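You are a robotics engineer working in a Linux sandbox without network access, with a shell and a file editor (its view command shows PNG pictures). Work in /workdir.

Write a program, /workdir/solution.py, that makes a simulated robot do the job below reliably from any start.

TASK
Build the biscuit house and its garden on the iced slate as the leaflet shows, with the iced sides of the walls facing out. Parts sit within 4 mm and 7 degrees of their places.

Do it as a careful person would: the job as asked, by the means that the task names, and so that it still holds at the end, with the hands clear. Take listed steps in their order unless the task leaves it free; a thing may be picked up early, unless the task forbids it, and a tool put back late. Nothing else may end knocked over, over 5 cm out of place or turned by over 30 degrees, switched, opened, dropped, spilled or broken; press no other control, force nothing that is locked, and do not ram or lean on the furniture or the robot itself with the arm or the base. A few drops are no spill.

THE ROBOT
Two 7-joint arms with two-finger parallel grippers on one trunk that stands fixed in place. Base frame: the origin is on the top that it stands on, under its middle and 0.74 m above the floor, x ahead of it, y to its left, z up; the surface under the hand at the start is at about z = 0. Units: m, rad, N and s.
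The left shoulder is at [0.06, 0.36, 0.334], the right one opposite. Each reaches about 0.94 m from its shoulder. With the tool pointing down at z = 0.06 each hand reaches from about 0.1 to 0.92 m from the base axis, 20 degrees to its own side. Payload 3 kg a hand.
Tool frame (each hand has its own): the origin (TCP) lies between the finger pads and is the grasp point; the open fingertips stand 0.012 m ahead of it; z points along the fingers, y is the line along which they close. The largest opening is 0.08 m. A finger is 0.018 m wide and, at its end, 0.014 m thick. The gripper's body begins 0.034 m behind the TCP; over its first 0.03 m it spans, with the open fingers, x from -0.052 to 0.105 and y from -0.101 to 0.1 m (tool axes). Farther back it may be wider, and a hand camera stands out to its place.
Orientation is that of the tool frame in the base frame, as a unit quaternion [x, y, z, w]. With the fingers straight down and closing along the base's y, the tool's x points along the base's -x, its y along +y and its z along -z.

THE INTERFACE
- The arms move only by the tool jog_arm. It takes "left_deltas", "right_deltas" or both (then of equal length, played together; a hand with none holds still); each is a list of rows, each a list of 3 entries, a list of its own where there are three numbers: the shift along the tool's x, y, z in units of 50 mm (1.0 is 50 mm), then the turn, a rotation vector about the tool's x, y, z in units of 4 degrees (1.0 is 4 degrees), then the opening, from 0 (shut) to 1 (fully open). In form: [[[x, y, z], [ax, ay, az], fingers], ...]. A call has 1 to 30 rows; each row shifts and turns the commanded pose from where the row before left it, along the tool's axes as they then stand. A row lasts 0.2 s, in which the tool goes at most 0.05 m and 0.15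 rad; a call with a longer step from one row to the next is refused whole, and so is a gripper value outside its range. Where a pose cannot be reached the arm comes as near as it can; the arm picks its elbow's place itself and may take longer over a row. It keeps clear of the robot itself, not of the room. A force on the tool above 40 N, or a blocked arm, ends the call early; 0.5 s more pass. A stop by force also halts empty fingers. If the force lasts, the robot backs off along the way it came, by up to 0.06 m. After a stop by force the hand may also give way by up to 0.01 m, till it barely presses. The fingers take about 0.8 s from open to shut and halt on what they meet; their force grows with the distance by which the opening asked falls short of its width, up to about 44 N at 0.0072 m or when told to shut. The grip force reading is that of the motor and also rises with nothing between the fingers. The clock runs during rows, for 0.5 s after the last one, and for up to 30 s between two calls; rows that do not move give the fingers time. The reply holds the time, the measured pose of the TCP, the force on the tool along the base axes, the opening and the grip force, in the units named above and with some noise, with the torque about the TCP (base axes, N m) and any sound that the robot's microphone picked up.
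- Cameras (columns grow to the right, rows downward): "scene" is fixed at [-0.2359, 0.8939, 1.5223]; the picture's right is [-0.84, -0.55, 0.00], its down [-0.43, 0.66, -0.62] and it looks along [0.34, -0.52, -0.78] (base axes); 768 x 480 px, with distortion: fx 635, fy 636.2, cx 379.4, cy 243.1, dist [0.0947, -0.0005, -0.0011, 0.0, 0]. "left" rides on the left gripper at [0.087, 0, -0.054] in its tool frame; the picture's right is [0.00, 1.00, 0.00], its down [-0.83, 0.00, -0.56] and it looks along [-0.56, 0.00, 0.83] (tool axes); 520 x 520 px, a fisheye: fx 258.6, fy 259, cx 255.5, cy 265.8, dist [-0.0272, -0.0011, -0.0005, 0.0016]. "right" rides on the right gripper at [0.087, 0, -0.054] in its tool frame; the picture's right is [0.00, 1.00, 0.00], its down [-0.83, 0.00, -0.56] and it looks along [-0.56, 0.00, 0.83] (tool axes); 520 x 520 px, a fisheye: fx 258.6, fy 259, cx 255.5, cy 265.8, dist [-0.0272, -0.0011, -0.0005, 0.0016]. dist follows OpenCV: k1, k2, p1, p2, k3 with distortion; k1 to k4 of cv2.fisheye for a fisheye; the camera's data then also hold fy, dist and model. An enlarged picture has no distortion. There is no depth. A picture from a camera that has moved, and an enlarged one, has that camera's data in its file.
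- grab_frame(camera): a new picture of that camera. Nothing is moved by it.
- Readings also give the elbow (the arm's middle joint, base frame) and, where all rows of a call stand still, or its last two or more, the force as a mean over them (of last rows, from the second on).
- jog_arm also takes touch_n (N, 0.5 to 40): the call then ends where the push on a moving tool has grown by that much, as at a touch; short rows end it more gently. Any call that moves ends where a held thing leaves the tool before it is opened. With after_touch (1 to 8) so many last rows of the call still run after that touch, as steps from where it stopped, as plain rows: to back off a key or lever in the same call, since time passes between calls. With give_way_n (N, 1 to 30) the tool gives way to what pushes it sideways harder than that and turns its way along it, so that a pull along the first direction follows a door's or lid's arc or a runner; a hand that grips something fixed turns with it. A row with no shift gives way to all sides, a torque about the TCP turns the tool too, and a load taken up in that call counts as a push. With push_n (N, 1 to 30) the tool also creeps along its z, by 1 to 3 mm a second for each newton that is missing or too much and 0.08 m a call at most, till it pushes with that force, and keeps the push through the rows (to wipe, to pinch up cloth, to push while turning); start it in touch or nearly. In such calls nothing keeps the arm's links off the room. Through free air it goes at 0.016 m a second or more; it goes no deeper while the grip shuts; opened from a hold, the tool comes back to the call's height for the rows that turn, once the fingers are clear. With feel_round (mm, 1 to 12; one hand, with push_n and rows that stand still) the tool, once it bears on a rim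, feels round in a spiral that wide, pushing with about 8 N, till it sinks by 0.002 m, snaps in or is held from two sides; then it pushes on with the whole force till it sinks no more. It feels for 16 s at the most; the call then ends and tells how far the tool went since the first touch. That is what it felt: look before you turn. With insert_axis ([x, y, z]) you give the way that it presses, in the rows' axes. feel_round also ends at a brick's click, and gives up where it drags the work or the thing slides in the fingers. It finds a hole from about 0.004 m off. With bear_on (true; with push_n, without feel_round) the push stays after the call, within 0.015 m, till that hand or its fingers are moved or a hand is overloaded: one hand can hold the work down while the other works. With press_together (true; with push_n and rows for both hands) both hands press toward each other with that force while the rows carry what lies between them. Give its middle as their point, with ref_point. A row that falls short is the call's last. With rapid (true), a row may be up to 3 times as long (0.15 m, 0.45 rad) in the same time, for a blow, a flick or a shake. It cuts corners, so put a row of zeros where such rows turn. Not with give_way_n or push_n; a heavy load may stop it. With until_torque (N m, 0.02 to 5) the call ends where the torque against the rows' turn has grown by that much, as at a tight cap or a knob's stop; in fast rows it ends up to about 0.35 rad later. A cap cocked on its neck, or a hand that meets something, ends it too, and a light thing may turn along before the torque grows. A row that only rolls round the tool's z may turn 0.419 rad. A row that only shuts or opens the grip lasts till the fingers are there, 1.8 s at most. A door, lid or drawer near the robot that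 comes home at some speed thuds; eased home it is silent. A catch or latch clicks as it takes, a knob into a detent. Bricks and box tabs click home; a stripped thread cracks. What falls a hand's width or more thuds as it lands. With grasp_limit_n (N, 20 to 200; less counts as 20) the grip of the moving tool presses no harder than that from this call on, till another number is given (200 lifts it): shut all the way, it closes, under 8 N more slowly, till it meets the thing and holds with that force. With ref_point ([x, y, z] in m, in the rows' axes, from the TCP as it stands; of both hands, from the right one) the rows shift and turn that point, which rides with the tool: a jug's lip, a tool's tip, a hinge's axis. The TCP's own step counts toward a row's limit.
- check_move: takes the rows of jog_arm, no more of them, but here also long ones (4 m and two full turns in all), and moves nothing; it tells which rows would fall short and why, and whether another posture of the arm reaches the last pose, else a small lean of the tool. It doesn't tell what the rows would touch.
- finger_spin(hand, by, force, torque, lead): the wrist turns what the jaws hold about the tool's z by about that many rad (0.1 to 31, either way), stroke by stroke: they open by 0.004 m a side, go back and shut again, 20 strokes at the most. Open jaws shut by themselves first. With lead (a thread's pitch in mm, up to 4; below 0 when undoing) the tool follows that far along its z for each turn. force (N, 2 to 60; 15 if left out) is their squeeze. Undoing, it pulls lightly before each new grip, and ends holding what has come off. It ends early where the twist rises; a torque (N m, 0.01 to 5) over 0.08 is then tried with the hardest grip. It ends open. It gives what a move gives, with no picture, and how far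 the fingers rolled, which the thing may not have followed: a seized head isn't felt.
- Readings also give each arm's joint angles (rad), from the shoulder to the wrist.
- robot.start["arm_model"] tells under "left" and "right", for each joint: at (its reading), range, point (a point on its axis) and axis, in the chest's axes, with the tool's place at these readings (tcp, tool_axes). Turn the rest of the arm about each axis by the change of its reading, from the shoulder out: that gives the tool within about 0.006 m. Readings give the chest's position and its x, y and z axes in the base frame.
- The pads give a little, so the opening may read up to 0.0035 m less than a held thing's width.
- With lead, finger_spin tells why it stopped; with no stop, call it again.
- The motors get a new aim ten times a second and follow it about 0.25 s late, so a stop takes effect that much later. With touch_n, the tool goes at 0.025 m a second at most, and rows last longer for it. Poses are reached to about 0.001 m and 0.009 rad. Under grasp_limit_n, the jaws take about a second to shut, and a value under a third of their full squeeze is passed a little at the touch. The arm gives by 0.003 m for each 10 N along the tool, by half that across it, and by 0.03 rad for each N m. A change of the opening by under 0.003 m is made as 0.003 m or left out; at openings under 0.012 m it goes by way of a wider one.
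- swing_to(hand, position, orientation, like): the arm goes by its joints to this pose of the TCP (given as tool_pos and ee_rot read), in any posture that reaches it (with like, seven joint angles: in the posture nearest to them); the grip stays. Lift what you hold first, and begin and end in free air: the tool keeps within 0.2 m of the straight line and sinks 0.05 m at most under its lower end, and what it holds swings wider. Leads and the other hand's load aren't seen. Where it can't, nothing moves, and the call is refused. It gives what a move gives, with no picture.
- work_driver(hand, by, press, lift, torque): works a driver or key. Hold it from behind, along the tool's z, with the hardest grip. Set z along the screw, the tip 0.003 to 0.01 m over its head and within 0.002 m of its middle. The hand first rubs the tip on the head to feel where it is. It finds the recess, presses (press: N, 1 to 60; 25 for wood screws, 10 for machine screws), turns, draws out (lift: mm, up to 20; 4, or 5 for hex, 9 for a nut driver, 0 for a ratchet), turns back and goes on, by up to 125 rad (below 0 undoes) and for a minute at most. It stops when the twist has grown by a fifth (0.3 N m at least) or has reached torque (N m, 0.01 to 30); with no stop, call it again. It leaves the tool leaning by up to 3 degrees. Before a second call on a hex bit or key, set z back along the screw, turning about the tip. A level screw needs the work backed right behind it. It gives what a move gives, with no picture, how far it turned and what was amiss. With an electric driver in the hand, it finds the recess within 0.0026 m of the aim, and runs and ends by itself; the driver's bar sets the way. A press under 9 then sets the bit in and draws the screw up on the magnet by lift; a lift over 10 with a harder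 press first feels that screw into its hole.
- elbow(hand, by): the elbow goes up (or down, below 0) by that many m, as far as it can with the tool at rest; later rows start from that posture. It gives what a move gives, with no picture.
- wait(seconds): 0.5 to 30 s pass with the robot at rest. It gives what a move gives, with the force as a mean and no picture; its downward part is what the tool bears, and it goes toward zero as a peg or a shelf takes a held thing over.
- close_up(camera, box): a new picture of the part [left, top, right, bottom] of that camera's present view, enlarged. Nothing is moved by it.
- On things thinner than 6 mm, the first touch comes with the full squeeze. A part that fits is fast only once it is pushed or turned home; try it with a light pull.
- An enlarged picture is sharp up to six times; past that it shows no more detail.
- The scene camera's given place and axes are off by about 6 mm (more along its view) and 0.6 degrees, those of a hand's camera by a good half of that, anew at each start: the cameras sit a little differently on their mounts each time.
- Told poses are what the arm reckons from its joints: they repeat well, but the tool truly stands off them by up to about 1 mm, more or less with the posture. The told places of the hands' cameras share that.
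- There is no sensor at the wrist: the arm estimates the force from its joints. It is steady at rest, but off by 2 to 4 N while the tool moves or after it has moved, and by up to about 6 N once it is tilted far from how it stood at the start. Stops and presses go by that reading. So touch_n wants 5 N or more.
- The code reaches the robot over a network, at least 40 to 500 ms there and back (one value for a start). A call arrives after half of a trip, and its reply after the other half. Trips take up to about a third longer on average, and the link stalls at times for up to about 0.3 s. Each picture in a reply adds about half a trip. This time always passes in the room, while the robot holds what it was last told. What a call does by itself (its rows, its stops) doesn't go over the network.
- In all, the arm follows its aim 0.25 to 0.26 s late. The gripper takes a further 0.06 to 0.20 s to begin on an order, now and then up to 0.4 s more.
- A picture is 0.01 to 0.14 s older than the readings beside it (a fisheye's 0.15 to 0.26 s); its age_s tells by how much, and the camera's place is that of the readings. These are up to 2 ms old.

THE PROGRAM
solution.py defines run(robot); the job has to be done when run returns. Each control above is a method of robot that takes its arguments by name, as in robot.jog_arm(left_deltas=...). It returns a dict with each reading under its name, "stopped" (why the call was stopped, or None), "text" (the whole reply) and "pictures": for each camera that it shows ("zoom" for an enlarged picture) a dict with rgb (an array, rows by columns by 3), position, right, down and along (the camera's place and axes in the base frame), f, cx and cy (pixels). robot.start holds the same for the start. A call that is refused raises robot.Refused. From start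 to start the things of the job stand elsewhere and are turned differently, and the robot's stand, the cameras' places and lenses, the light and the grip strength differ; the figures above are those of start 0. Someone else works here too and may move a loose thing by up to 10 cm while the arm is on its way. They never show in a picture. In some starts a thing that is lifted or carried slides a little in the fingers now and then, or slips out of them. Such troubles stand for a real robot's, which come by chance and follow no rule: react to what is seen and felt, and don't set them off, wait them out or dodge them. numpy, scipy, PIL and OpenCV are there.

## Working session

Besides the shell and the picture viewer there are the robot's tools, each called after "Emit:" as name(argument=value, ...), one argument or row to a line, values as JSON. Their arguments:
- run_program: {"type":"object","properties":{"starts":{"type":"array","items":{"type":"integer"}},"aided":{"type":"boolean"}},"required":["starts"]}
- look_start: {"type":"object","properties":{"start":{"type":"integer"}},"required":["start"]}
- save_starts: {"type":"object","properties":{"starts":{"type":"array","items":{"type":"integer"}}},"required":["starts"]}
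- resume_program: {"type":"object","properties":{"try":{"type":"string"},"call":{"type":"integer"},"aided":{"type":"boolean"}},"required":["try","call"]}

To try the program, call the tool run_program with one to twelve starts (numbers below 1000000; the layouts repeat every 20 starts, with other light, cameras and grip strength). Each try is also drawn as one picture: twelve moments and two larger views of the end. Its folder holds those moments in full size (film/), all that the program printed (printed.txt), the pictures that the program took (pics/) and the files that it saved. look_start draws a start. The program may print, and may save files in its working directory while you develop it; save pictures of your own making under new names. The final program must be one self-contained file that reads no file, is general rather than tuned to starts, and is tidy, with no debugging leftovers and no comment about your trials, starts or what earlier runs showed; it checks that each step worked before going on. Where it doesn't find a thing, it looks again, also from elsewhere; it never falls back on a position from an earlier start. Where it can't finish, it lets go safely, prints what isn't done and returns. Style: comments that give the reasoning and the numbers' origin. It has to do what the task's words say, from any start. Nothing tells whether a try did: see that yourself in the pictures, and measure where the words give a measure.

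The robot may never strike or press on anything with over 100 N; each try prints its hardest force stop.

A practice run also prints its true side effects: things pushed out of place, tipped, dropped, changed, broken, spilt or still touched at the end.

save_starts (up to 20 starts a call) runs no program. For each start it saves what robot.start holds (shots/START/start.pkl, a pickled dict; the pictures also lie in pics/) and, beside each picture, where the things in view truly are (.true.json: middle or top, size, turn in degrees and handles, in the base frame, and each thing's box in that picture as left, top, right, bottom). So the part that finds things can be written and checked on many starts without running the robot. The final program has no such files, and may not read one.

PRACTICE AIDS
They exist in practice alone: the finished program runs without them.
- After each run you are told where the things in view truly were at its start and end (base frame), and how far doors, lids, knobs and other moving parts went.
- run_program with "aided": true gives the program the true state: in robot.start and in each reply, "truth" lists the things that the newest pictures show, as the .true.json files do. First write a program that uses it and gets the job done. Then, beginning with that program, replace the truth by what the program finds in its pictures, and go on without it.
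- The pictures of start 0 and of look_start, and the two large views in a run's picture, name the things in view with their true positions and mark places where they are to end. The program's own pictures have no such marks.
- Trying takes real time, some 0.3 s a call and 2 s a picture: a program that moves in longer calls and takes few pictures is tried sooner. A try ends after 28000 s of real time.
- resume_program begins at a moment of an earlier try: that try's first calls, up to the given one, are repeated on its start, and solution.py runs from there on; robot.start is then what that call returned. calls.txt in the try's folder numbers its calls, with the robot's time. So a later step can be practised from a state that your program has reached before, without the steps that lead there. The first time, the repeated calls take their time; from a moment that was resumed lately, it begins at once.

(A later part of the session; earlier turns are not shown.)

```bash
cd /workdir; cat src/f_slate.py src/g_parts.py
```

```text
# ---------------------------------------------------------------- fitting models to edges

def edge_normals(view, points, tangents, outward):
    """The pixels of edge points, and the edge's outward normals in the picture."""
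    pixels = view.project(points)
    normals = unit(view.project(points + 1e-4 * tangents) - pixels)[:, ::-1] * [1, -1]
    return pixels, normals * np.sign(((view.project(points + 1e-4 * outward) - pixels) * normals).sum(1))[:, None]


def profiles(view, image, points, tangents, outward, reach):
    """The image across each edge point, from inside to outside, averaged a little along the edge.
    Gives the points' pixels, their normals, the offsets along those, and the values there."""
    pixels, normals = edge_normals(view, points, tangents, outward)
    along = normals[:, ::-1] * [1, -1]
    offsets = np.arange(-math.ceil(reach) - 3, math.ceil(reach) + 3.1, 0.5)
    spots = (pixels[:, None, None] + offsets[:, None, None] * normals[:, None, None]
             + np.arange(-2, 3)[:, None] * along[:, None, None])
    return pixels, normals, offsets, sample(image, spots).mean(2)


def peaks(strength, offsets, reach, weight=1.0):
    """In each row the best peak (near ones preferred): its offset and its weighted strength."""
    middle = strength[:, 1:-1]
    is_peak = (middle >= strength[:, :-2]) & (middle > strength[:, 2:]) & (np.abs(offsets[1:-1]) <= reach)
    rated = is_peak * middle * (weight * np.exp(-0.5 * (offsets / reach) ** 2))[..., 1:-1]
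    rows, best = np.arange(len(rated)), rated.argmax(1)
    a, b, c = (strength[rows, best + i] for i in range(3))
    return offsets[best + 1] + 0.25 * np.clip((a - c) / np.minimum(a - 2 * b + c, -1e-9), -1, 1), rated[rows, best]


def slope(values):
    """The rise over 1.5 px along each profile."""
    kernel = np.float32([[-1, -2, -2, 0, 2, 2, 1]]) / 5
    return cv2.filter2D(values, -1, kernel, borderType=cv2.BORDER_REPLICATE)


class Matches:
    """Edge points of a model (in its own frame) and where one view shows them."""

    def __init__(self, view, pose, points, pixels, normals, reach, expected):
        self.view, self.points, self.pixels, self.normals = view, points, pixels, normals
        self.expected = expected        # how many points were in sight, matched or not
        size = norm(apply(pose, points) - view.position, axis=1) / view.lens.focal[0]
        # An edge is good to 0.3 px and the models to 0.15 mm; wide searches are trusted less.
        self.spread = np.sqrt(0.3 ** 2 + (0.00015 / size) ** 2 + (reach / 6) ** 2)

    def misses(self, pose):
        """How far off the model is at this pose, in units of the expected spread."""
        return ((self.view.project(apply(pose, self.points)) - self.pixels) * self.normals).sum(1) / self.spread


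def softened(misses):
    """Residuals whose squares add up to Cauchy's loss, so that wrong matches count little.
    Neighbouring edge points err together: about four of them are worth one measurement."""
    return 0.5 * np.sign(misses) * np.sqrt(np.log1p(misses ** 2))


def solve(residuals, spreads):
    """The numbers that make the residuals least, each held near zero by its expected spread."""
    return spreads * least_squares(lambda u: np.r_[residuals(u * spreads), u], np.zeros(len(spreads)),
                                   method="lm", xtol=1e-3, ftol=1e-4, max_nfev=25 * len(spreads)).x


# ---------------------------------------------------------------- the slate and the cameras' calibration

CELL = 0.003
BENCH = np.stack(np.meshgrid(np.arange(0.05, 0.62, CELL), np.arange(-0.64, 0.66, CELL), [0.0],
                             indexing="ij"), -1)[:, :, 0]      # where the hands can work on the table


def from_above(view, image, height):
    """An image of the view laid on the bench at this height, and where that holds."""
    pixels = view.project(BENCH + height * Z)
    return sample(image, pixels), view.is_open(pixels)


def within(x, y, half, grow=0.0, middle=(0, 0)):
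    return (np.abs(x - middle[0]) < half[0] + grow) & (np.abs(y - middle[1]) < half[1] + grow)


def match_pattern(image, pattern, turns, radius):
    """For each spot of the bench, how well a pattern of weights fits the image, and at which turn."""
    half = int(radius / CELL)
    u, v = np.mgrid[-half:half + 1, -half:half + 1] * CELL
    padded = cv2.copyMakeBorder(np.float32(image), half, half, half, half, cv2.BORDER_CONSTANT)
    best, yaws = np.full(image.shape, -np.inf), np.zeros(image.shape)
    for yaw in turns:
        c, s = math.cos(yaw), math.sin(yaw)
        scores = cv2.matchTemplate(padded, np.float32(pattern(c * u + s * v, c * v - s * u)), cv2.TM_CCORR)
        best, yaws = np.maximum(best, scores), np.where(scores > best, yaw, yaws)
    return best, yaws


def best_spot(scores, yaws):
    cell = np.unravel_index(scores.argmax(), scores.shape)
    return planar(*BENCH[cell], yaws[cell])


def slate_pattern(x, y):
    """White icing, a darker band round it, and the house's dark groove, which tells the ends apart."""
    groove = within(x, y, FLOOR_HALF, 0.007, HOUSE) & ~within(x, y, FLOOR_HALF, 0.001, HOUSE)
    icing = within(x, y, ICING_HALF) & ~groove
    band = within(x, y, ICING_HALF, 0.012) & ~within(x, y, ICING_HALF)
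    return icing / icing.sum() - 0.7 * band / band.sum() - 0.3 * groove / groove.sum()


def spot_slate(view):
    """The slate's rough pose. Blue light sets the icing off from all the wood."""
    blue, seen = from_above(view, np.float32(view.rgb[..., 2]), ICING_TOP)
    blue = np.where(seen, blue / np.percentile(blue[seen], 95), 0.7)
    return best_spot(*match_pattern(np.minimum(blue, 1) - 0.7, slate_pattern, around(120), 0.18))


def slate_edges(eye):
    """The slate's edges as seen from a point in its frame: points, tangents, outward directions
    and the sign of the step in brightness. A side of slate or icing that faces the eye ends at
    its foot; the house's floor and the fences' slots show by the shade under their top edges."""
    rectangles = [((0, 0), ICING_HALF, SLATE_TOP, ICING_TOP, -1, 0.005), ((0, 0), SLATE_HALF, 0, SLATE_TOP, 1, 0.005),
                  (HOUSE, FLOOR_HALF, RAIL_TOP, RAIL_TOP, -1, 0.003)]
    rectangles += [(slot, FENCE_SLOT_HALF, FENCE_RAIL_TOP, FENCE_RAIL_TOP, 1, 0.002) for slot in FENCE_SLOTS]
    rows = []
    for centre, half, foot, top, step, spacing in rectangles:
        for outward in (X, Y, -X, -Y):
            tangent = np.cross(Z, outward)
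            middle, length = np.r_[centre, 0] + np.r_[half, 0] * outward, np.abs(tangent[:2]) @ half - spacing
            middle += (foot if (eye - middle) @ outward > 0 else top) * Z
            rows += [np.r_[middle + s * tangent, tangent, outward, step]
                     for s in np.linspace(-length, length, int(2 * length / spacing) + 1)]
    return np.split(np.array(rows), [3, 6, 9], 1)


def match_slate(view, slate, reach, solids):
    """Looks for the slate's edges within `reach` (m) of where they should be."""
    points, tangents, outward, step = slate_edges(apply(inv(slate), view.position))
    R = slate[:3, :3].T
    reach = max(1.5, reach / view.pixel_size(slate[:3, 3]))
    pixels, normals, offsets, values = profiles(view, view.rgb.mean(2, dtype=np.float32), apply(slate, points),
                                                tangents @ R, outward @ R, reach)
    offset, strength = peaks(slope(values) * step, offsets, reach)
    seen = view.sees(apply(slate, points), solids)
    good = seen & (strength > 5)
    return Matches(view, slate, points[good], (pixels + offset[:, None] * normals)[good], normals[good],
                   reach, seen.sum())


def agreement(matches, pose):
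    """The share of the edge points in sight that the pictures show where this pose puts them."""
    hits = sum((np.abs(m.misses(pose)) < 2.5).sum() for m in matches)
    return hits / max(sum(m.expected for m in matches), 12)


def fit_slate(view, slate, solids=Solids(), reach=0.003):
    """The slate's pose as this one view shows it, and how well it agrees. Height and tilt give a
    little, since each posture of the arm has its own error of up to 1 mm."""
    spreads = np.array([0.02, 0.02, 0.001, radians(0.15), radians(0.15), radians(5)])
    pose = slate
    for width in (reach, reach / 2, 0.001, 0.0006):
        matches = match_slate(view, pose, width, solids)
        pose = slate @ nudge(solve(lambda six: softened(matches.misses(slate @ nudge(six))), spreads))
    return pose, agreement([matches], pose)


def calibrate(eye, views, slate):
    """Finds the camera's true place on the hand, at which all views agree on the slate's pose;
    gives that pose. The robot's data allow for about 3.5 mm and 0.35 degrees."""
    spreads = np.array([0.003] * 3 + [radians(0.4)] * 3 + [0.02, 0.02, 0.0003, 1e-6, 1e-6, radians(5)])

    def residuals(numbers):
        eye.correction = nudge(numbers[:6])
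        return np.concatenate([softened(m.misses(slate @ nudge(numbers[6:])) / 2) for m in matches])

    pose = slate
    for reach in (0.012, 0.007, 0.004, 0.002, 0.0015):
        matches = [match_slate(view, pose, reach, Solids()) for view in views]
        numbers = solve(residuals, spreads)
        eye.correction, pose = nudge(numbers[:6]), slate @ nudge(numbers[6:])
    return pose


def white_of(views, slate):
    """The icing's colour. Where the picture is burnt out, its shaded parts still give the hue."""
    spots = apply(slate, np.stack(np.meshgrid(np.linspace(-0.12, 0.12, 120), np.linspace(-0.09, 0.09, 90),
                                              [ICING_TOP]), -1).reshape(-1, 3))
    colours = np.concatenate([sample(np.float32(v.rgb), v.project(spots[v.sees(spots)])) for v in views])
    level = np.median(colours[:, 1])
    unburnt = colours[(colours.max(1) < 245) & (colours[:, 1] > 0.6 * level)]
    return np.float32(level * np.median(unburnt / unburnt[:, 1:2], 0))

# ---------------------------------------------------------------- measuring a part

def outline(kind, pose, view):
    """Points, tangents and outward directions of the part's outline in this view, in its own frame."""
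    mesh = kind.mesh
    sight = apply(inv(pose), view.position) - mesh.points
    rim = ((mesh.normals_a * sight).sum(1) > 0) != ((mesh.normals_b * sight).sum(1) > 0)
    return mesh.points[rim], mesh.tangents[rim], (mesh.normals_a + mesh.normals_b)[rim]


def silhouette(kind, pose, view):
    mask = np.zeros(view.rgb.shape[:2], np.uint8)
    corners = view.project(apply(pose, np.concatenate(kind.mesh.faces)))
    corners = np.int32(16 * np.clip(corners, -2000, 2000))
    for face in np.split(corners, np.cumsum([len(f) for f in kind.mesh.faces])[:-1]):
        cv2.fillPoly(mask, [face], 1, shift=4)
    return mask


def match_part(kind, pose, view, reach, solids):
    """Looks for the part's outline within `reach` (m): steps in colour that have its colour inside."""
    points, tangents, outward = outline(kind, pose, view)
    R = pose[:3, :3].T
    reach = max(1.5, reach / view.pixel_size(apply(pose, kind.middle)))
    image = np.dstack([np.float32(view.rgb), view.likeness(kind.colours)])
    pixels, normals, offsets, values = profiles(view, image, apply(pose, points), tangents @ R, outward @ R, reach)
    own = cv2.blur(values[..., 3], (3, 1))
    inside, outside = np.roll(own, 5, 1), np.roll(own, -5, 1)
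    offset, strength = peaks(norm(slope(values[..., :3]), axis=2), offsets, reach, inside * (1 - 0.8 * outside))
    seen = view.sees(apply(pose, points), solids) & (sample(silhouette(kind, pose, view), pixels + 2 * normals) == 0)
    good = seen & (strength > 2)
    return Matches(view, pose, points[good], (pixels + offset[:, None] * normals)[good], normals[good],
                   reach, seen.sum())


def refine(kind, pose, views, spreads, solids, frame=None, reach=0.003):
    """Fits the part's outline in all views; gives its pose and how well they agree with it.
    `spreads` are the shifts and turns to be expected in `frame` (by default at the part's middle)."""
    frame = pose @ shift(*kind.middle) if frame is None else frame
    in_frame = inv(frame) @ pose
    for width in (reach, reach / 2, 0.001, 0.0007):
        matches = [match_part(kind, pose, view, width, solids) for view in views]
        six = solve(lambda six: np.concatenate([softened(m.misses(frame @ nudge(six) @ in_frame)) for m in matches]),
                    np.array(spreads))
        pose = frame @ nudge(six) @ in_frame
    return pose, agreement(matches, pose)


def search(kind, poses, shifts, views, solids):
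    """Tries each pose at each shift. Gives the best score and pose; a score of 1 means the part's
    colour all along the inside of its outline and nowhere outside."""
    scores, counts = np.zeros((len(poses), len(shifts))), np.zeros((len(poses), 1))
    for view in views:
        middle = apply(poses[0], kind.middle)
        size = view.pixel_size(middle)
        image = cv2.GaussianBlur(view.likeness(kind.colours), (0, 0), max(0.7, 0.001 / size))
        moves = (view.project(middle + shifts) - view.project(middle))[:, None]
        for i, pose in enumerate(poses):
            edge = outline(kind, pose, view)
            points, tangents, outward = (a[::len(a) // 50 + 1] @ pose[:3, :3].T for a in edge)
            pixels, normals = edge_normals(view, points + pose[:3, 3], tangents, outward)
            seen = view.is_open(pixels) & ~solids.hide(view.position, points + pose[:3, 3])
            pixels, across = pixels[seen] + moves, max(1.5, 0.002 / size) * normals[seen]
            scores[i] += (sample(image, pixels - across) - sample(image, pixels + across)).sum(1)
            counts[i] += seen.sum()
    scores /= np.maximum(counts, 20)
    i, j = np.unravel_index(scores.argmax(), scores.shape)
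    return scores[i, j], shift(*shifts[j]) @ poses[i]


def lattice(*axes):
    return np.stack(np.meshgrid(*axes), -1).reshape(-1, 3)


def disc(middle, radius):
    return middle + radius * np.array([X, Y, -X, -Y])


def steps(half, step):
    return np.arange(-half, half + step / 2, step)


def quality(kind, pose, agreed, views, solids):
    """0.4 to 0.7 for a part where it is, under 0.3 for any other fit."""
    return agreed * search(kind, [pose], np.zeros((1, 3)), views, solids)[0]


# ---------------------------------------------------------------- finding things on the bench

def evidence(views, colours, height, known=()):
    """How well all views agree that these colours lie at this height over each spot of the bench.
    A view counts by the number of its pixels there, and not where it shows a known part."""
    total = weights = 0.0
    for view in views:
        unexplained = 1 - sum((silhouette(part.kind, part.pose, view) for part in known), np.uint8(0)).clip(0, 1)
        image = np.dstack(np.broadcast_arrays(view.likeness(colours), np.float32(unexplained)))
        values, seen = from_above(view, image, height)
        weight = seen * values[..., 1] * (view.lens.focal[0] / ((BENCH - view.position) ** 2).sum(2)) ** 2
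        total, weights = total + weight * np.log(0.15 + 0.85 * values[..., 0]), weights + weight
    return np.where(weights > 1, (np.exp(total / np.maximum(weights, 1)) - 0.15) / 0.85, 0)


def likely_spots(kind, image, area, count):
    """The poses at which the part's footprint fits that evidence best."""
    def pattern(x, y):
        distance = kind.solids.distance(np.dstack([x, y, 0 * x + kind.slice]))
        inside, ring = distance < 0.0005, (distance > 0.004) & (distance < 0.010)
        return inside / inside.sum() - ring / ring.sum()

    turns = [0.0] if len(kind.turns) > 2 else np.radians(np.arange(0, 180, 4))
    scores, yaws = match_pattern(image, pattern, turns, kind.radius + 0.012)
    scores[~area], spots = 0, []
    while len(spots) < count and scores.max() > 0.1:
        spots.append(best_spot(scores, yaws))
        scores[kind.solids.at(spots[-1]).distance(BENCH + kind.slice * Z) < 0.012] = 0
    return spots


def stances(kind, spot):
    """The ways the part may rest at a spot, as lists of poses: upright first; then, for a loose
    part, lying on its side or (a star) leaning on a board's edge."""
    if not kind.is_loose:
        return [[spot @ turn(yaw * Z) for yaw in np.radians([0] if kind.is_round else [-6, -3, 0, 3, 6])]]
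    if kind.is_round:
        lying = shift(z=kind.mesh.points[:, 0].max()) @ ALONG_X @ shift(*-kind.middle)
        return [[spot], [spot @ turn(yaw * Z) @ lying for yaw in around(12)]]
    upright = [turn(yaw * Z) for yaw in np.radians([0, 15, 30, 45])]
    leaning = [turn(a * Z) @ shift(z=0.005) @ turn(0.35 * Y) @ turn(-a * Z) for a in around(6)]
    return [[spot @ T for T in upright], [spot @ lean @ T for lean in leaning for T in upright]]


def examine(kind, spot, views, solids):
    """The best fit of this kind of part near a spot where it might rest, as (quality, pose)."""
    middle = apply(spot, kind.slice * Z)
    views = sorted((v for v in views if v.sees(middle[None])[0]), key=lambda v: v.pixel_size(middle))[:5]
    solids = solids.near(middle, 0.15)
    shifts = lattice(steps(0.009, 0.003), steps(0.009, 0.003), [0])
    best = 0.0, spot
    for rank, poses in enumerate(stances(kind, spot) if views else []):
        score, pose = search(kind, poses, shifts, views, solids + kind.rack.at(poses[0]))
        for _ in range(0 if kind.is_loose else 2):      # a long part's spot may be far off along it
            score, pose = search(kind, stances(kind, pose)[0], shifts, views, solids + kind.rack.at(pose))
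        if score > max(0.12, 0.8 * best[0]):
            tilt = 0.2 if rank else 0.02
            pose, agreed = refine(kind, pose, views, [0.005, 0.005, 0.005 if rank else 0.0005, tilt, tilt, 0.1],
                                  solids + kind.rack.at(pose), reach=0.004)
            rating = quality(kind, pose, agreed, views, solids + kind.rack.at(pose)) * (0.9 if rank else 1)
            best = max(best, (rating, pose), key=lambda fit: fit[0])
    return best


def decoration(part, views, solids):
    """The shares of icing and of red on a biscuit's front (first row) and back."""
    x, z = np.meshgrid(steps(0.03, 0.001), np.arange(0.014, 0.046, 0.001))
    shares = []
    for side in (-1, 1):
        points = apply(part.pose, np.c_[x.ravel(), np.full(x.size, side * 0.004), z.ravel()])
        totals = np.array([0, 0, 100.0])
        for view in views:
            facing = unit(view.position - part.middle) @ part.pose[:3, 1] * side
            if facing > 0.15:
                pixels = view.project(points[view.sees(points, solids)])
                weight = facing * (0.001 / view.pixel_size(part.middle)) ** 2
                totals += weight * np.array([sample(view.likeness("sugar"), pixels).sum(),
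                                             sample(view.likeness("red"), pixels).sum(), len(pixels)])
        shares.append(totals[:2] / totals[2])
    return np.array(shares)


def find_boards(views):
    """The two boards that the parts come on, by their paler wood."""
    def pattern(x, y):
        inside = within(x, y, BOARD_HALF) & ~within(x, y, BOARD_HALF, -0.015)
        band = within(x, y, BOARD_HALF, 0.015) & ~within(x, y, BOARD_HALF)
        return inside / inside.sum() - band / band.sum()

    paler = evidence(views, "board", BOARD_TOP) - evidence(views, "table", BOARD_TOP)
    scores, yaws = match_pattern(paler, pattern, np.radians(np.arange(0, 180, 1.5)), 0.215)
    return [best_spot(np.where(side * BENCH[..., 1] > 0, scores, -1), yaws) for side in (1, -1)]


def find_table_edges(views, boards):
    """The y at which the table's wood ends, going outwards from the left and from the right board."""
    xs, ys = BENCH[:, 0, 0], BENCH[0, :, 1]
    is_wood = np.median(evidence(views, "table board wafer biscuit", 0.0)[(0.15 < xs) & (xs < 0.5)], 0) > 0.25
    return [side * np.min(side * ys[~is_wood & (side * (ys - board[1, 3]) > BOARD_HALF[1] + 0.03)], initial=0.66)
            for side, board in zip((1, -1), boards)]


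# ---------------------------------------------------------------- what stands where

class Part:
    def __init__(self, kind, pose):
        self.kind, self.pose = kind, pose
        self.place = None       # set once it sits in its place on the slate

    @property
    def middle(self):
        return apply(self.pose, self.kind.middle)

    @property
    def solids(self):
        return self.kind.solids.at(self.pose)

    @property
    def is_upright(self):
        return self.pose[2, 2] > math.cos(radians(7))

    def rest_at(self, pose):
        """Takes a measured pose. A tilt of a few degrees is noise or play in a rack. A round
        part's own turn means nothing: one that lies gets a level y axis, to be gripped along it."""
        self.pose = pose
        if self.is_upright:
            self.pose = planar(*self.middle, yaw_of(pose)) @ shift(*-self.kind.middle)
        elif self.kind.is_round:
            self.pose = pose @ turn(math.atan2(pose[2, 1], pose[2, 0]) * Z)


def furniture(far, right):
    """The fixed things round the bench, measured from the boards' far edge and the table's right one."""
    return union([
        box((-1, 1), (-1, -0.009), (0, 0.109)), box((-1, 1), (-1, -0.07), (0, 0.28)),     # counter, things on it
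        box((0.20, 1), (-1, 0.17), (0, 2)),                                               # wall
        box((0.045, 0.25), (0.10, 0.32), (0, 0.045)),                                     # cloth
        box((0.010, 0.25), (0.32, 0.62), (0, 0.085)),                                     # basket
        box((0, 0.1), (0.62, 1.07), (0, 0.305)).at(shift(0.035) @ turn(radians(31) * Y))  # leaflet
    ]).at(shift(far, right))


class Scene:
    """All that is known to stand on and round the bench."""

    def __init__(self, arms):
        self.robot_feet = MAST + union(post(0.075, (0, 0.1)).at(shift(*arm.kinematics.shoulder[:2])) for arm in arms)
        self.slate, self.boards, self.racks, self.parts = None, [], Solids(), []
        self.area = np.ones(BENCH.shape[:2], bool)
        # Until the bench has been seen, the hands stay high and away from its far side and its right.
        self.room = union([box((0, 1.2), 1.2, (-0.1, 0.13)), box((0.58, 1.2), 1.2, (0, 0.27)),
                           box(1.2, (-1.2, -0.54), (0, 0.28)), box((0.65, 1.2), (-1.2, -0.30), (0, 2))])

    def read_bench(self, views):
        self.boards = find_boards(views)
        left, right = find_table_edges(views, self.boards)
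        self.room = furniture(max(board[0, 3] for board in self.boards) + BOARD_HALF[0], right)
        self.area = ((self.room + self.robot_feet).distance(BENCH + 0.02 * Z) > 0) & (BENCH[..., 1] < left)
        self.room += box(1.2, 1.2, (-0.1, 0))

    def set_slate(self, pose):
        """What is built moves with the slate."""
        for part in self.parts:
            if part.place:
                part.pose = pose @ inv(self.slate) @ part.pose
        self.slate = pose

    def solids(self, without=None):
        """Everything but the part in a hand and the one given."""
        return union([self.room, self.racks] + [box(*BOARD_HALF, (0, BOARD_TOP)).at(b) for b in self.boards]
                     + ([] if self.slate is None else [SLATE_SOLIDS.at(self.slate)]) + [self.part_solids(without)])

    def part_solids(self, without=None):
        return union(part.solids for part in self.parts if part is not without)

    def floor(self, point):
        """The height of table, board or icing under a point."""
        tops = [BOARD_TOP for board in self.boards if within(*apply(inv(board), point)[:2], BOARD_HALF)]
        return max(tops + [ICING_TOP * within(*apply(inv(self.slate), point)[:2], ICING_HALF)])

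    def free_spots(self, part):
        """Level spots on the bench with the most room round them, where both hands work at ease."""
        solids, spots = self.solids(without=part), []
        for point in lattice(np.arange(0.27, 0.47, 0.02), np.arange(-0.42, 0.43, 0.02), [0.0]):
            floors = {self.floor(p) for p in disc(point, part.kind.radius + 0.015)}
            point[2] = max(floors)
            things = solids.only(solids.poses[:, 2, 3] + solids.halves[:, 2] > point[2] + 0.002)
            low, high = things.distance(point + np.outer([0.004, 0.06], Z))
            if len(floors) == 1 and point[2] < ICING_TOP and low > part.kind.radius + 0.015:
                spots.append((min(low, 0.07) + min(high, 0.15), tuple(point)))
        best = []
        for _, point in sorted(spots, reverse=True):
            if all(math.dist(point, other) > 0.07 for other in best):
                best.append(point)
        return best

    def find(self, kinds, views, least, near=None):
        """Adds as many of these parts as it finds with at least this quality; a kind may come twice.
        The best fits choose first, so that no wall is taken for a piece of a gable, nor a small
        star for a large one."""
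        fits, maps, taken = [], {}, self.part_solids()
        area = self.area if near is None else self.area & (norm(BENCH[..., :2] - near[:2], axis=2) < 0.16)
        for kind in dict.fromkeys(kinds):
            key = kind.colours, kind.slice + (BOARD_TOP / 2 if kind.is_loose else kind.rest)
            if key not in maps:
                maps[key] = evidence(views, *key, [p for p in self.parts if p.kind.colours == kind.colours])
            count = sum(k.colours == kind.colours for k in kinds) + (1 if kind in STARS else 3)
            for spot in likely_spots(kind, maps[key], area, count):
                height = self.floor(spot[:3, 3]) if kind.is_loose else kind.rest
                fits.append((*examine(kind, raised(spot, height), views, taken), kind))
        found, missing = [], list(kinds)
        for rating, pose, kind in sorted(fits, key=lambda fit: -fit[0]):
            part = Part(kind, pose)
            is_new = kind in missing and self.part_solids().distance(part.middle) > 0.003
            note("fit", kind.name, round(rating, 2), pose[:3, 3].round(4), is_new and rating > least)
            if is_new and rating > least:
                part.rest_at(pose)
                found.append(part)
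                missing.remove(kind)
                self.parts.append(part)
                self.racks += kind.rack.at(pose)
        return found
```

```bash
cd /workdir; cat src/h_paths.py src/i_grasps.py src/j_looking.py
```

```text
# ---------------------------------------------------------------- ways through the room

TRAVEL_HEIGHT = 0.24    # the finished house is 0.12 high, and a gable hangs 0.08 under the TCP
OPTICAL_AXIS = radians(56)      # below the horizon, with the fingers straight down


def viewpoint(arm, target, heading, pitch, distance):
    """The tool's pose that shows the target from this direction, leaning as little as it can."""
    lean = np.clip(0.0, pitch - OPTICAL_AXIS - radians(22), pitch - OPTICAL_AXIS + radians(8))
    T = tool_down(heading, lean)
    sight = np.r_[math.cos(pitch) * np.array([math.cos(heading), math.sin(heading)]), -math.sin(pitch)]
    T[:3, 3] = target - distance * sight - T[:3, :3] @ arm.eye.mount[:3, 3]
    return T


def at_travel_height(pose):
    return raised(pose, max(0.0, TRAVEL_HEIGHT - pose[2, 3]))


def shortfall(value, wanted):
    """0 where the value is as wanted, rising to 1 where it is nil."""
    return np.clip(1 - value / wanted, 0, None) ** 2


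def posture_chain(arm, poses, solids):
    """The best postures for straight moves through these poses, as (cost, postures), or None.

    During such moves the arm keeps near its present posture, so the first one decides them all.
    """
    kinematics, chain = arm.kinematics, []
    for pose in poses:
        options = kinematics.postures(pose)
        if not len(options):
            return None
        chain.append(options[((chain[-1][:, None] - options) ** 2).sum(2).argmin(1)] if chain else options)
    chain = np.stack(chain, 1)
    chain = chain[(kinematics.slack(chain).min(1) > 0.07)
                  & (np.abs(np.diff(chain, axis=1)).max((1, 2), initial=0) < 1.1)][::2]
    if not len(chain):
        return None
    flat = chain.reshape(-1, 7)
    tools, spheres = kinematics.forward(flat)
    own = kinematics.self_clearance(tools, spheres) - 0.03      # the robot itself stops at about 0.025
    links = (solids.distance(spheres[:, MOVING_LINKS]) - RADII[MOVING_LINKS]).min(1) - 0.01
    cost = (flat ** 2 @ [0.04, 0, 0.12, 0, 0.15, 0, 0] + shortfall(kinematics.slack(flat), 0.35)
            + 2 * shortfall(own, 0.04) + 2 * shortfall(links, 0.04))
    cost[(own < 0) | (links < 0)] = np.inf
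    cost = cost.reshape(chain.shape[:2]).max(1) + 0.02 * norm(chain[:, 0] - arm.joints, axis=1)
    return (cost.min(), chain[cost.argmin()]) if np.isfinite(cost.min()) else None


def clearance(arm, joints, solids):
    """How far hand, load and links stay from the solids and from the arm itself, for each posture."""
    tools, spheres = arm.kinematics.forward(joints)
    skin = np.r_[COARSE_BODY_SKIN, fingers(arm.gap).skin(0.05)]
    if arm.load:
        skin = np.r_[skin, apply(inv(arm.grasp), arm.load.kind.skin[::3])]
    points = skin @ np.swapaxes(tools[:, :3, :3], 1, 2) + tools[:, None, :3, 3]
    return np.min([solids.distance(points).min(1), arm.kinematics.self_clearance(tools, spheres),
                   (solids.distance(spheres[:, MOVING_LINKS]) - RADII[MOVING_LINKS]).min(1)], 0)


def route(arm, goal, solids):
    """Postures that lead to the goal on straight lines between the joint angles, or None."""
    wanted = min(0.035, clearance(arm, [arm.joints, goal], solids).min() - 0.004)

    def is_free(a, b):
        return clearance(arm, np.linspace(a, b, int(norm(b - a) / 0.1) + 3), solids).min() > wanted

    if is_free(arm.joints, goal):
        return [goal]
    chance = np.random.default_rng(0)
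    shares = chance.uniform(0.1, 0.9, (500, 7))
    spread = np.linspace(0.2, 0.9, len(shares))[:, None] * chance.normal(size=shares.shape)
    vias = np.clip(arm.joints + shares * (goal - arm.joints) + spread,
                   arm.kinematics.low + 0.1, arm.kinematics.high - 0.1)
    tools = arm.kinematics.forward(vias)[0]
    for via in vias[(tools[:, 2, 3] > TRAVEL_HEIGHT) & (tools[:, 0, 3] > 0.1)][:200]:
        if clearance(arm, via, solids)[0] > wanted + 0.01 and is_free(arm.joints, via) and is_free(via, goal):
            return [via, goal]
    return None


def pieces(arm, start, end):
    """Cuts a line in joint space so short that swing_to has no reason to leave it: the tool must
    keep within 0.2 m of the straight way and sink less than 0.05 m."""
    path = arm.kinematics.forward(np.linspace(start, end, 11))[0][:, :3, 3]
    bow = norm(path - np.linspace(path[0], path[-1], 11), axis=1).max()
    if bow < 0.12 and path[:, 2].min() > min(path[0, 2], path[-1, 2]) - 0.03:
        return [end]
    return pieces(arm, start, (start + end) / 2) + pieces(arm, (start + end) / 2, end)


class Pilot:
    """Brings the arms from one place to another, clear of the scene and of each other."""

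    def __init__(self, scene):
        self.scene = scene

    def fixed_solids(self, arm):
        """What this arm has to keep clear of wherever the other one is put."""
        column = post(0.09, (0, 0.42)).at(shift(*arm.other.kinematics.shoulder[:2]))
        return self.scene.solids() + MAST + column

    def go(self, arm, goal):
        self.rise(arm)
        postures = route(arm, goal, self.scene.solids() + MAST + arm.other.bodies())
        if postures is None:
            note("no route", arm.hand)
            return False
        return all(arm.swing(joints) for end in postures for joints in pieces(arm, arm.joints, end))

    def rise(self, arm):
        if arm.pose[2, 3] < TRAVEL_HEIGHT - 0.04:
            arm.move(at_travel_height(arm.pose))

    def make_room(self, arm, postures):
        """Parks the other arm at its side of the bench if it is near any of these postures."""
        other = arm.other
        if clearance_between(arm, postures, other.bodies()) > 0.07:
            return
        for x, y, z in ((0.36, 0.48, 0.42), (0.20, 0.70, 0.45), (0.02, 0.76, 0.45)):
            pose = shift(x, other.side * y, z) @ tool_down(other.side * radians(30))
            chain = posture_chain(other, [pose], self.fixed_solids(other) + arm.bodies())
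            if chain and clearance_between(arm, postures, other.bodies(chain[1][0])) > 0.07 \
                    and self.go(other, chain[1][0]):
                return

    def visit(self, arm, postures):
        """Goes to the first posture, with room made for all of them."""
        self.make_room(arm, postures)
        if self.go(arm, postures[0]):
            return True
        self.make_room(arm, np.linspace(arm.joints, postures[0], 12))
        return self.go(arm, postures[0])

    def go_to_one_of(self, arm, choices, keep_clear=None):
        """Goes to the best of these (cost, pose) pairs. The other arm makes room, unless the
        room that it needs is given."""
        solids, options = self.fixed_solids(arm) + (keep_clear or Solids()), []
        for cost, pose in sorted(choices, key=lambda choice: choice[0]):
            if len(options) > 1 and options[0][0] < cost + 0.1:
                break
            chain = posture_chain(arm, [pose], solids)
            if chain and clearance(arm, chain[1], solids)[0] > 0.04:
                options = sorted(options + [(cost + chain[0], chain[1])], key=lambda option: option[0])
        return any(self.go(arm, postures[0]) if keep_clear else self.visit(arm, postures)
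                   for _, postures in options[:4])


def clearance_between(arm, postures, bodies):
    tools, spheres = arm.kinematics.forward(postures)
    points = COARSE_BODY_SKIN @ np.swapaxes(tools[:, :3, :3], 1, 2) + tools[:, None, :3, 3]
    return min(bodies.distance(points).min(), bodies.distance(tools[:, :3, 3]).min() - 0.05,
               (bodies.distance(spheres[:, MOVING_LINKS]) - RADII[MOVING_LINKS]).min())

# ---------------------------------------------------------------- choosing a grasp

APPROACH = 0.06         # the hand looks at a part from so far above its grasp
FINGER_ROOM = 0.005     # between an open pad and the part, on the way to it
RELEASE_ROOM = 0.004    # the same, after letting go


def backed_off(tool, distance):
    """The tool lifted as steeply as it can be without moving along the line on which it closes."""
    return shift(*distance * unit(Z - tool[2, 1] * tool[:3, 1])) @ tool


def fingertip_depth(tool):
    """How far the lowest corner of a fingertip lies under the middle of the pads."""
    return -(PAD_END - PAD_MIDDLE) * tool[2, 2] + 0.009 * abs(tool[2, 0])


def grasps(part):
    """The tool's poses in the part's frame, each with the width there and a cost for its slant."""
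    kind = part.kind
    floor = apply(part.pose, kind.mesh.points)[:, 2].min()
    for heading, point, width, cost in kind.grips:
        for lean in kind.leans if part.is_upright else np.radians(np.arange(-110, 120, 10)):
            pads = part.pose @ shift(*point) @ tool_down(heading, lean)
            if pads[2, 2] < -0.5 and abs(pads[2, 1]) < 0.3:
                # A slanting fingertip reaches lower by its corner, so the grasp moves up.
                lowest = pads[2, 3] - (PAD_END - PAD_MIDDLE) if part.is_upright else floor + 0.002
                pads = backed_off(pads, max(0, lowest - pads[2, 3] + fingertip_depth(pads)))
                yield (inv(part.pose) @ pads @ shift(z=-PAD_MIDDLE), width,
                       cost + 1.5 * lean ** 2 + 1.5 * pads[2, 0] ** 2 * (not part.is_upright) + 8 * pads[2, 1] ** 2)


@functools.cache
def finger_skin(gap):
    return fingers(gap).skin(0.004)


def crowding(tools, gap, solids, own=Solids()):
    """What it costs to have the hand at these poses among the solids; infinite if it would touch.
    `own` is the part that lies between the fingers."""
    solids, cost = solids.near(tools[-1][:3, 3], 0.22), 0.0
    for skin, things, least, wanted in ((finger_skin(round(gap, 3)), solids, 0.001, 0.005),
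                                        (BODY_SKIN, solids + own, 0.003, 0.015)):
        gaps = np.min([things.distances(apply(tool, skin)).min(1) for tool in tools], 0) - least
        if gaps.min() < 0:
            return np.inf
        cost += shortfall(gaps, wanted).sum()
    return cost


def column(arm, tools, solids):
    """The cost and the postures for going down through these poses from above."""
    for extra, height in enumerate((TRAVEL_HEIGHT, 0.16)):
        top = raised(tools[0], max(0.03, height - tools[0][2, 3]))
        chain = posture_chain(arm, [top] + tools, solids)
        if chain:
            return chain[0] + 0.5 * extra, chain[1]
    return np.inf, None


class Plan:
    """Which arm takes a part how, and its postures, from the top down, at both ends of the move."""

    def __init__(self, cost, arm=None, grasp=None, width=None, taking=None, putting=None):
        self.cost, self.arm, self.grasp, self.width = cost, arm, grasp, width
        self.taking, self.putting = taking, putting


def plan_move(pilot, arms, part, way):
    """The best plan to take the part and bring it along this way (in the base frame), or None.
    For a part that is in a hand already, only the putting down is planned."""
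    solids, known = pilot.scene.solids(without=part), {}
    fixed = {arm: pilot.fixed_solids(arm) for arm in arms}
    holders = [arm for arm in arms if arm.load is part]

    def once(function, *arguments, key):
        """Turning a round part at its place leads to the same poses again and again."""
        key = function, key[0], (key[1].round(4) + 0).tobytes()
        if key not in known:
            known[key] = function(*arguments)
        return known[key]

    options = []
    for grasp, width, cost in [(arm.grasp, arm.gap, 0.0) for arm in holders] or grasps(part):
        taking = [backed_off(part.pose @ grasp, distance) for distance in (APPROACH, 0.025, 0)]
        cost += 0 if holders else crowding(taking[1:], width + 2 * FINGER_ROOM, solids, part.solids)
        for spin in [turn(angle * Z) for angle in part.kind.turns] if np.isfinite(cost) else []:
            putting = [pose @ spin @ grasp for pose in way]
            total = cost + once(crowding, [backed_off(putting[-1], 0.025)] + putting[1:], width + 2 * RELEASE_ROOM,
                                solids, key=(None, putting[-1]))
            options.append((total, grasp, width, taking[::2], [putting[0], putting[-1]]))
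    best = Plan(np.inf)
    for cost, grasp, width, taking, putting in sorted(options, key=lambda option: option[0]):
        for arm in holders or arms:
            if cost + 0.2 < best.cost:      # two postures hardly ever cost less than 0.2
                first = (0.0, None) if holders else once(column, arm, taking, fixed[arm], key=(arm, taking[-1]))
                if cost + first[0] < best.cost:
                    second = once(column, arm, putting, fixed[arm], key=(arm, putting[-1]))
                    if cost + first[0] + second[0] < best.cost:
                        best = Plan(cost + first[0] + second[0], arm, grasp, width, first[1], second[1])
    return best if best.arm else None

# ---------------------------------------------------------------- looking

SLATE_CORNERS = lattice([-SLATE_HALF[0], SLATE_HALF[0]], [-SLATE_HALF[1], SLATE_HALF[1]], [0, ICING_TOP])
# The directions from which the left hand surveys its half of the bench; the right one mirrors them:
# target x and y, heading and pitch in degrees, distance.
OVERVIEW = (0.33, 0.0, -30, 78, 0.42)
BENCH_VIEWS = [(0.42, 0.27, 0, 58, 0.34), (0.36, 0.30, 90, 68, 0.36), (0.28, 0.40, -175, 72, 0.36),
               (0.38, 0.38, -80, 72, 0.36)]
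GOOD_FIT, POOR_FIT = 0.33, 0.2      # see quality()
# What to expect of the slate in a view, given another one: each posture has its own error.
BETWEEN_POSTURES = [0.0015, 0.0015, 0.0008, radians(0.15), radians(0.15), radians(0.25)]
# The pads fix a part along the line on which they close; it may slide and swivel between them.
IN_THE_FINGERS = [0.003, 0.001, 0.002, 0.02, 0.1, 0.04]


def fit_held(kind, pose, pads, own, watched, slate, solids):
    """Fits a held part and the slate together, in the holding hand's view and the other one's.
    `slate` is as the other hand sees it. Gives the poses of both as the holding arm reckons, and
    how well the views agree with the part's."""
    spreads = np.array(BETWEEN_POSTURES + IN_THE_FINGERS)
    if kind in STARS:
        spreads[11] = 0.15
    elif kind.colours == "biscuit":     # gripped by its faces, it lies flat on the pads
        spreads[[9, 11]] = 0.004
    in_pads, numbers = inv(pads) @ pose, 0 * spreads

    def poses(numbers):
        S, P = slate @ nudge(numbers[:6]), pads @ nudge(numbers[6:]) @ in_pads
        return S, P, slate @ inv(S) @ P

    for reach in (0.003, 0.0015, 0.001, 0.0007):
        S, P, seen = poses(numbers)
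        matches = [match_slate(own, S, reach, solids + kind.solids.at(P)), match_part(kind, P, own, reach, solids),
                   match_part(kind, seen, watched, reach, solids)]
        numbers = solve(lambda u: np.concatenate([softened(m.misses(T)) for m, T in zip(matches, poses(u))]), spreads)
    S, P, seen = poses(numbers)
    note("  held", [(len(m.points), int(m.expected), float(round(agreement([m], T), 2))) for m, T in zip(matches, (S, P, seen))],
         (numbers * np.array([1000] * 3 + [57.3] * 3 + [1000] * 3 + [57.3] * 3)).round(1).tolist())
    return S, P, (agreement(matches[1:2], P) + agreement(matches[2:], seen)) / 2


class Lookout:
    """Takes the pictures that tell where things are, and keeps the scene up to date."""

    def __init__(self, arms, pilot):
        self.arms, self.pilot, self.scene = arms, pilot, pilot.scene

    def aim(self, arm, target, heading, pitch, distance):
        """Brings the camera to see the target from about this direction (in degrees)."""
        choices = [(abs(turned) / 60 + steeper / 12 + 12 * farther,
                    viewpoint(arm, target, radians(heading + turned), radians(pitch + steeper), distance + farther))
                   for turned in (0, 15, -15, 30, -30, 60, -60) for steeper in (0, 8, 16) for farther in (0, 0.05)]
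        arm.open_wide()
        if not self.pilot.go_to_one_of(arm, choices):
            return False
        arm.rest()
        return True

    def overview(self, arm):
        x, y, heading, pitch, distance = OVERVIEW
        if not self.aim(arm, np.array([x, y, 0]), heading * arm.side, pitch, distance):
            raise Trouble("the %s hand can't get over the bench" % arm.hand)
        return arm.snap()

    def bench_views(self, arm, turned=0):
        views = []
        for x, y, heading, pitch, distance in BENCH_VIEWS:
            target = np.array([x, y * arm.side, 0])
            if self.aim(arm, target, (heading + turned) * arm.side, pitch, distance):
                views += [arm.snap(), arm.snap(disc(target, 0.17))]
        return views

    def calibrate(self, arm):
        """Calibrates the arm's camera on the slate; gives its views of the bench. Where the
        close views don't agree, the slate was moved in between, and it starts anew."""
        for _ in range(3):
            wide = self.overview(arm)
            slate = spot_slate(wide)
            close = [arm.snap(disc(slate[:3, 3], 0.15)) for heading in (-130, -40, 50)
                     if self.aim(arm, slate[:3, 3], heading * arm.side, 76, 0.33)]
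            views = [wide] + self.bench_views(arm)
            slate = calibrate(arm.eye, close + views[:1] + views[1::2], slate)
            agreed = [agreement([match_slate(view, slate, 0.0015, Solids())], slate) for view in close]
            note("calibrated", arm.hand, np.round(agreed, 2), slate[:3, 3].round(4), round(math.degrees(yaw_of(slate)), 2))
            if len(agreed) > 1 and min(agreed) > 0.4:
                arm.eye.white, self.scene.slate = white_of(close, slate), slate
                return views
        raise Trouble("the slate was not found")

    def survey(self, wanted, views=None):
        """Finds the boards and these kinds of parts anew, looking from other sides for what it misses."""
        scene = self.scene
        scene.parts = [part for part in scene.parts if part.place]
        views = views or [view for arm in self.arms if not arm.load for view in self.bench_views(arm)]
        scene.read_bench(views)
        # Until their icing has been looked at, the two gables are alike.
        missing, found = [DOOR_GABLE if kind is WINDOW_GABLE else kind for kind in wanted], []
        for least, turned in ((GOOD_FIT, None), (0.8 * GOOD_FIT, None), (0.8 * GOOD_FIT, 45), (POOR_FIT, None)):
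            if missing and turned:
                views = views + [view for arm in self.arms if not arm.load for view in self.bench_views(arm, turned)]
            for part in scene.find(missing, views, least) if missing else []:
                missing.remove(part.kind)
                found.append(part)
        redness = {part: self.face_out(part, views) for part in found if part.kind in (DOOR_GABLE, WALL)}
        gables = sorted((part for part in redness if part.kind is DOOR_GABLE), key=redness.get)
        if WINDOW_GABLE in wanted and gables and (DOOR_GABLE not in wanted or redness[gables[0]] < 0.05):
            gables[0].kind = WINDOW_GABLE

    def face_out(self, part, views):
        """Turns a biscuit's frame so that the icing is on its -y side; gives the share of red there."""
        solids = self.scene.part_solids(part)
        shares = decoration(part, views, solids)
        for side in (1, -1):
            arm = self.free_arm(part.middle)
            if np.ptp(shares.sum(1)) < 0.04 and self.aim(arm, part.middle, math.degrees(yaw_of(part.pose)) + 90 * side,
                                                         50, 0.26):
                views = views + [arm.snap(disc(part.middle, 0.08))]
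                shares = decoration(part, views, solids)
        note("icing", part.kind.name, shares.round(2).tolist())
        if shares[1].sum() > shares[0].sum():
            part.pose = part.pose @ turn(pi * Z)
        return shares[:, 1].max()

    def free_arm(self, point):
        return min((arm for arm in self.arms if not arm.load), key=lambda arm: -arm.side * point[1])

    def confirm(self, arm, part):
        """Measures a part from just above its grasp; tells whether it is still there."""
        kind = part.kind
        view = arm.snap(apply(part.pose, kind.mesh.points))
        solids = self.scene.part_solids(part) + kind.rack.at(part.pose)
        turns = np.radians([0] if kind.is_round else [0, -15, 15, 30] if kind in STARS else [0, -3, 3])
        pose = search(kind, [part.pose @ turn(a * Z) for a in turns],
                      lattice(steps(0.004, 0.002), steps(0.004, 0.002), [0]), [view], solids)[1]
        tilt = 0.02 if part.is_upright else 0.1
        pose, agreed = refine(kind, pose, [view], [0.002, 0.002, 0.0005, tilt, tilt, 0.1], solids)
        rating = quality(kind, pose, agreed, [view], solids)
        note(" confirm", kind.name, round(rating, 2), round(agreed, 2), show(inv(part.pose) @ pose))
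        keep("confirm", kind, pose, [view], solids)
        if rating > POOR_FIT:
            part.rest_at(pose)
        return rating > POOR_FIT

    def post_watcher(self, arm, goal, postures):
        """Brings the other hand's camera to where it sees a part at its goal, and the slate,
        from another side than the holding hand's camera does."""
        watcher, target = arm.other, goal.middle
        tool = arm.kinematics.forward(postures[-1])[0][0]
        own_sight = unit(target - (tool @ arm.eye.mount)[:3, 3])
        hiding = self.scene.part_solids() + arm.bodies(postures[-1]) + MAST
        skin = apply(goal.pose, goal.kind.skin)
        rim = apply(self.scene.slate, slate_edges(Z)[0][::8])
        choices = []
        for heading, pitch, distance in itertools.product(around(18), (30, 40, 52), (0.32, 0.40)):
            pose = viewpoint(watcher, target, heading, radians(pitch), distance)
            camera = (pose @ watcher.eye.mount)[:3, 3]
            across = norm(np.cross(own_sight, unit(target - camera)))
            seen = (1 - hiding.hide(camera, skin).mean()) * (1 - hiding.hide(camera, rim).mean())
            choices.append((5 * (1 - seen * across) + 3 * distance + pitch / 100, pose))
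        watcher.open_wide()
        if not self.pilot.go_to_one_of(watcher, choices, union(arm.bodies(joints) for joints in postures)):
            raise Trouble("the %s hand finds no place to watch from" % watcher.hand)
        watcher.rest()

    def both_views(self, arm, part):
        """The hand's own view and the watcher's, with the slate as the watcher sees it."""
        scene = self.scene
        watched = arm.other.snap(np.r_[apply(scene.slate, SLATE_CORNERS), apply(part.pose, part.kind.skin)])
        slate, agreed = fit_slate(watched, scene.slate, scene.part_solids(part) + part.solids)
        note("  slate", round(agreed, 2), show(inv(scene.slate) @ slate))
        if agreed < 0.35:
            raise Trouble("the slate is not where it was")
        return arm.snap(), watched, slate

    def gauge(self, arm):
        """Measures where the part sits in the fingers, and where the slate is as this arm reckons.
        Gives both views, brought into line with that."""
        part, kind = arm.load, arm.load.kind
        part.pose, pads = arm.pose @ inv(arm.grasp), arm.pose @ shift(z=PAD_MIDDLE)
        own, watched, seen_slate = self.both_views(arm, part)
        solids = self.scene.part_solids() + SLATE_SOLIDS.at(seen_slate).only(slice(1, None))
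        slate, pose, agreed = fit_held(kind, part.pose, pads, own, watched, seen_slate, solids)
        if agreed < 0.6:
            # It may have slid, swivelled between the pads or, as a star, turned round its axis.
            poses = [pads @ turn(radians(a) * Y) @ inv(pads) @ part.pose @ turn(radians(b) * Z)
                     for a in range(-30, 31, 6) for b in ((-15, 0, 15, 30) if kind in STARS else (0,))]
            shifts = lattice(steps(0.009, 0.003), [0], np.arange(-0.006, 0.016, 0.003)) @ pads[:3, :3].T
            guess = search(kind, poses, shifts, [own, watched], solids)[1]
            slate, pose, agreed = max((slate, pose, agreed), fit_held(kind, guess, pads, own, watched, seen_slate, solids),
                                      key=lambda fit: fit[2])
        watched.told = slate @ inv(seen_slate) @ watched.told
        keep("gauge", kind, pose, [own, watched], solids)
        self.scene.set_slate(slate)
        if agreed > 0.3:
            part.pose, arm.grasp = pose, inv(pose) @ arm.pose
        return [own, watched]

    def remeasure(self, part, views, solids):
        """Fits a part that stands on the slate again; tells whether it is there."""
        pose, agreed = refine(part.kind, part.pose, views, [0.002, 0.002, 0.002, 0.04, 0.04, 0.08], solids)
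        rating = quality(part.kind, pose, agreed, views, solids)
        note(" remeasure", part.kind.name, round(rating, 2), round(agreed, 2), show(inv(part.pose) @ pose))
        keep("remeasure", part.kind, pose, views, solids)
        if agreed > 0.3:
            part.pose = pose
        return agreed > 0.3

    def inspect(self, arm, part):
        """Measures a part that this hand has just let go of; tells whether it is there."""
        own, watched, slate = self.both_views(arm, part)
        watched.told = self.scene.slate @ inv(slate) @ watched.told
        return self.remeasure(part, [own, watched],
                              self.scene.part_solids(part) + SLATE_SOLIDS.at(self.scene.slate).only(slice(1, None)))
```

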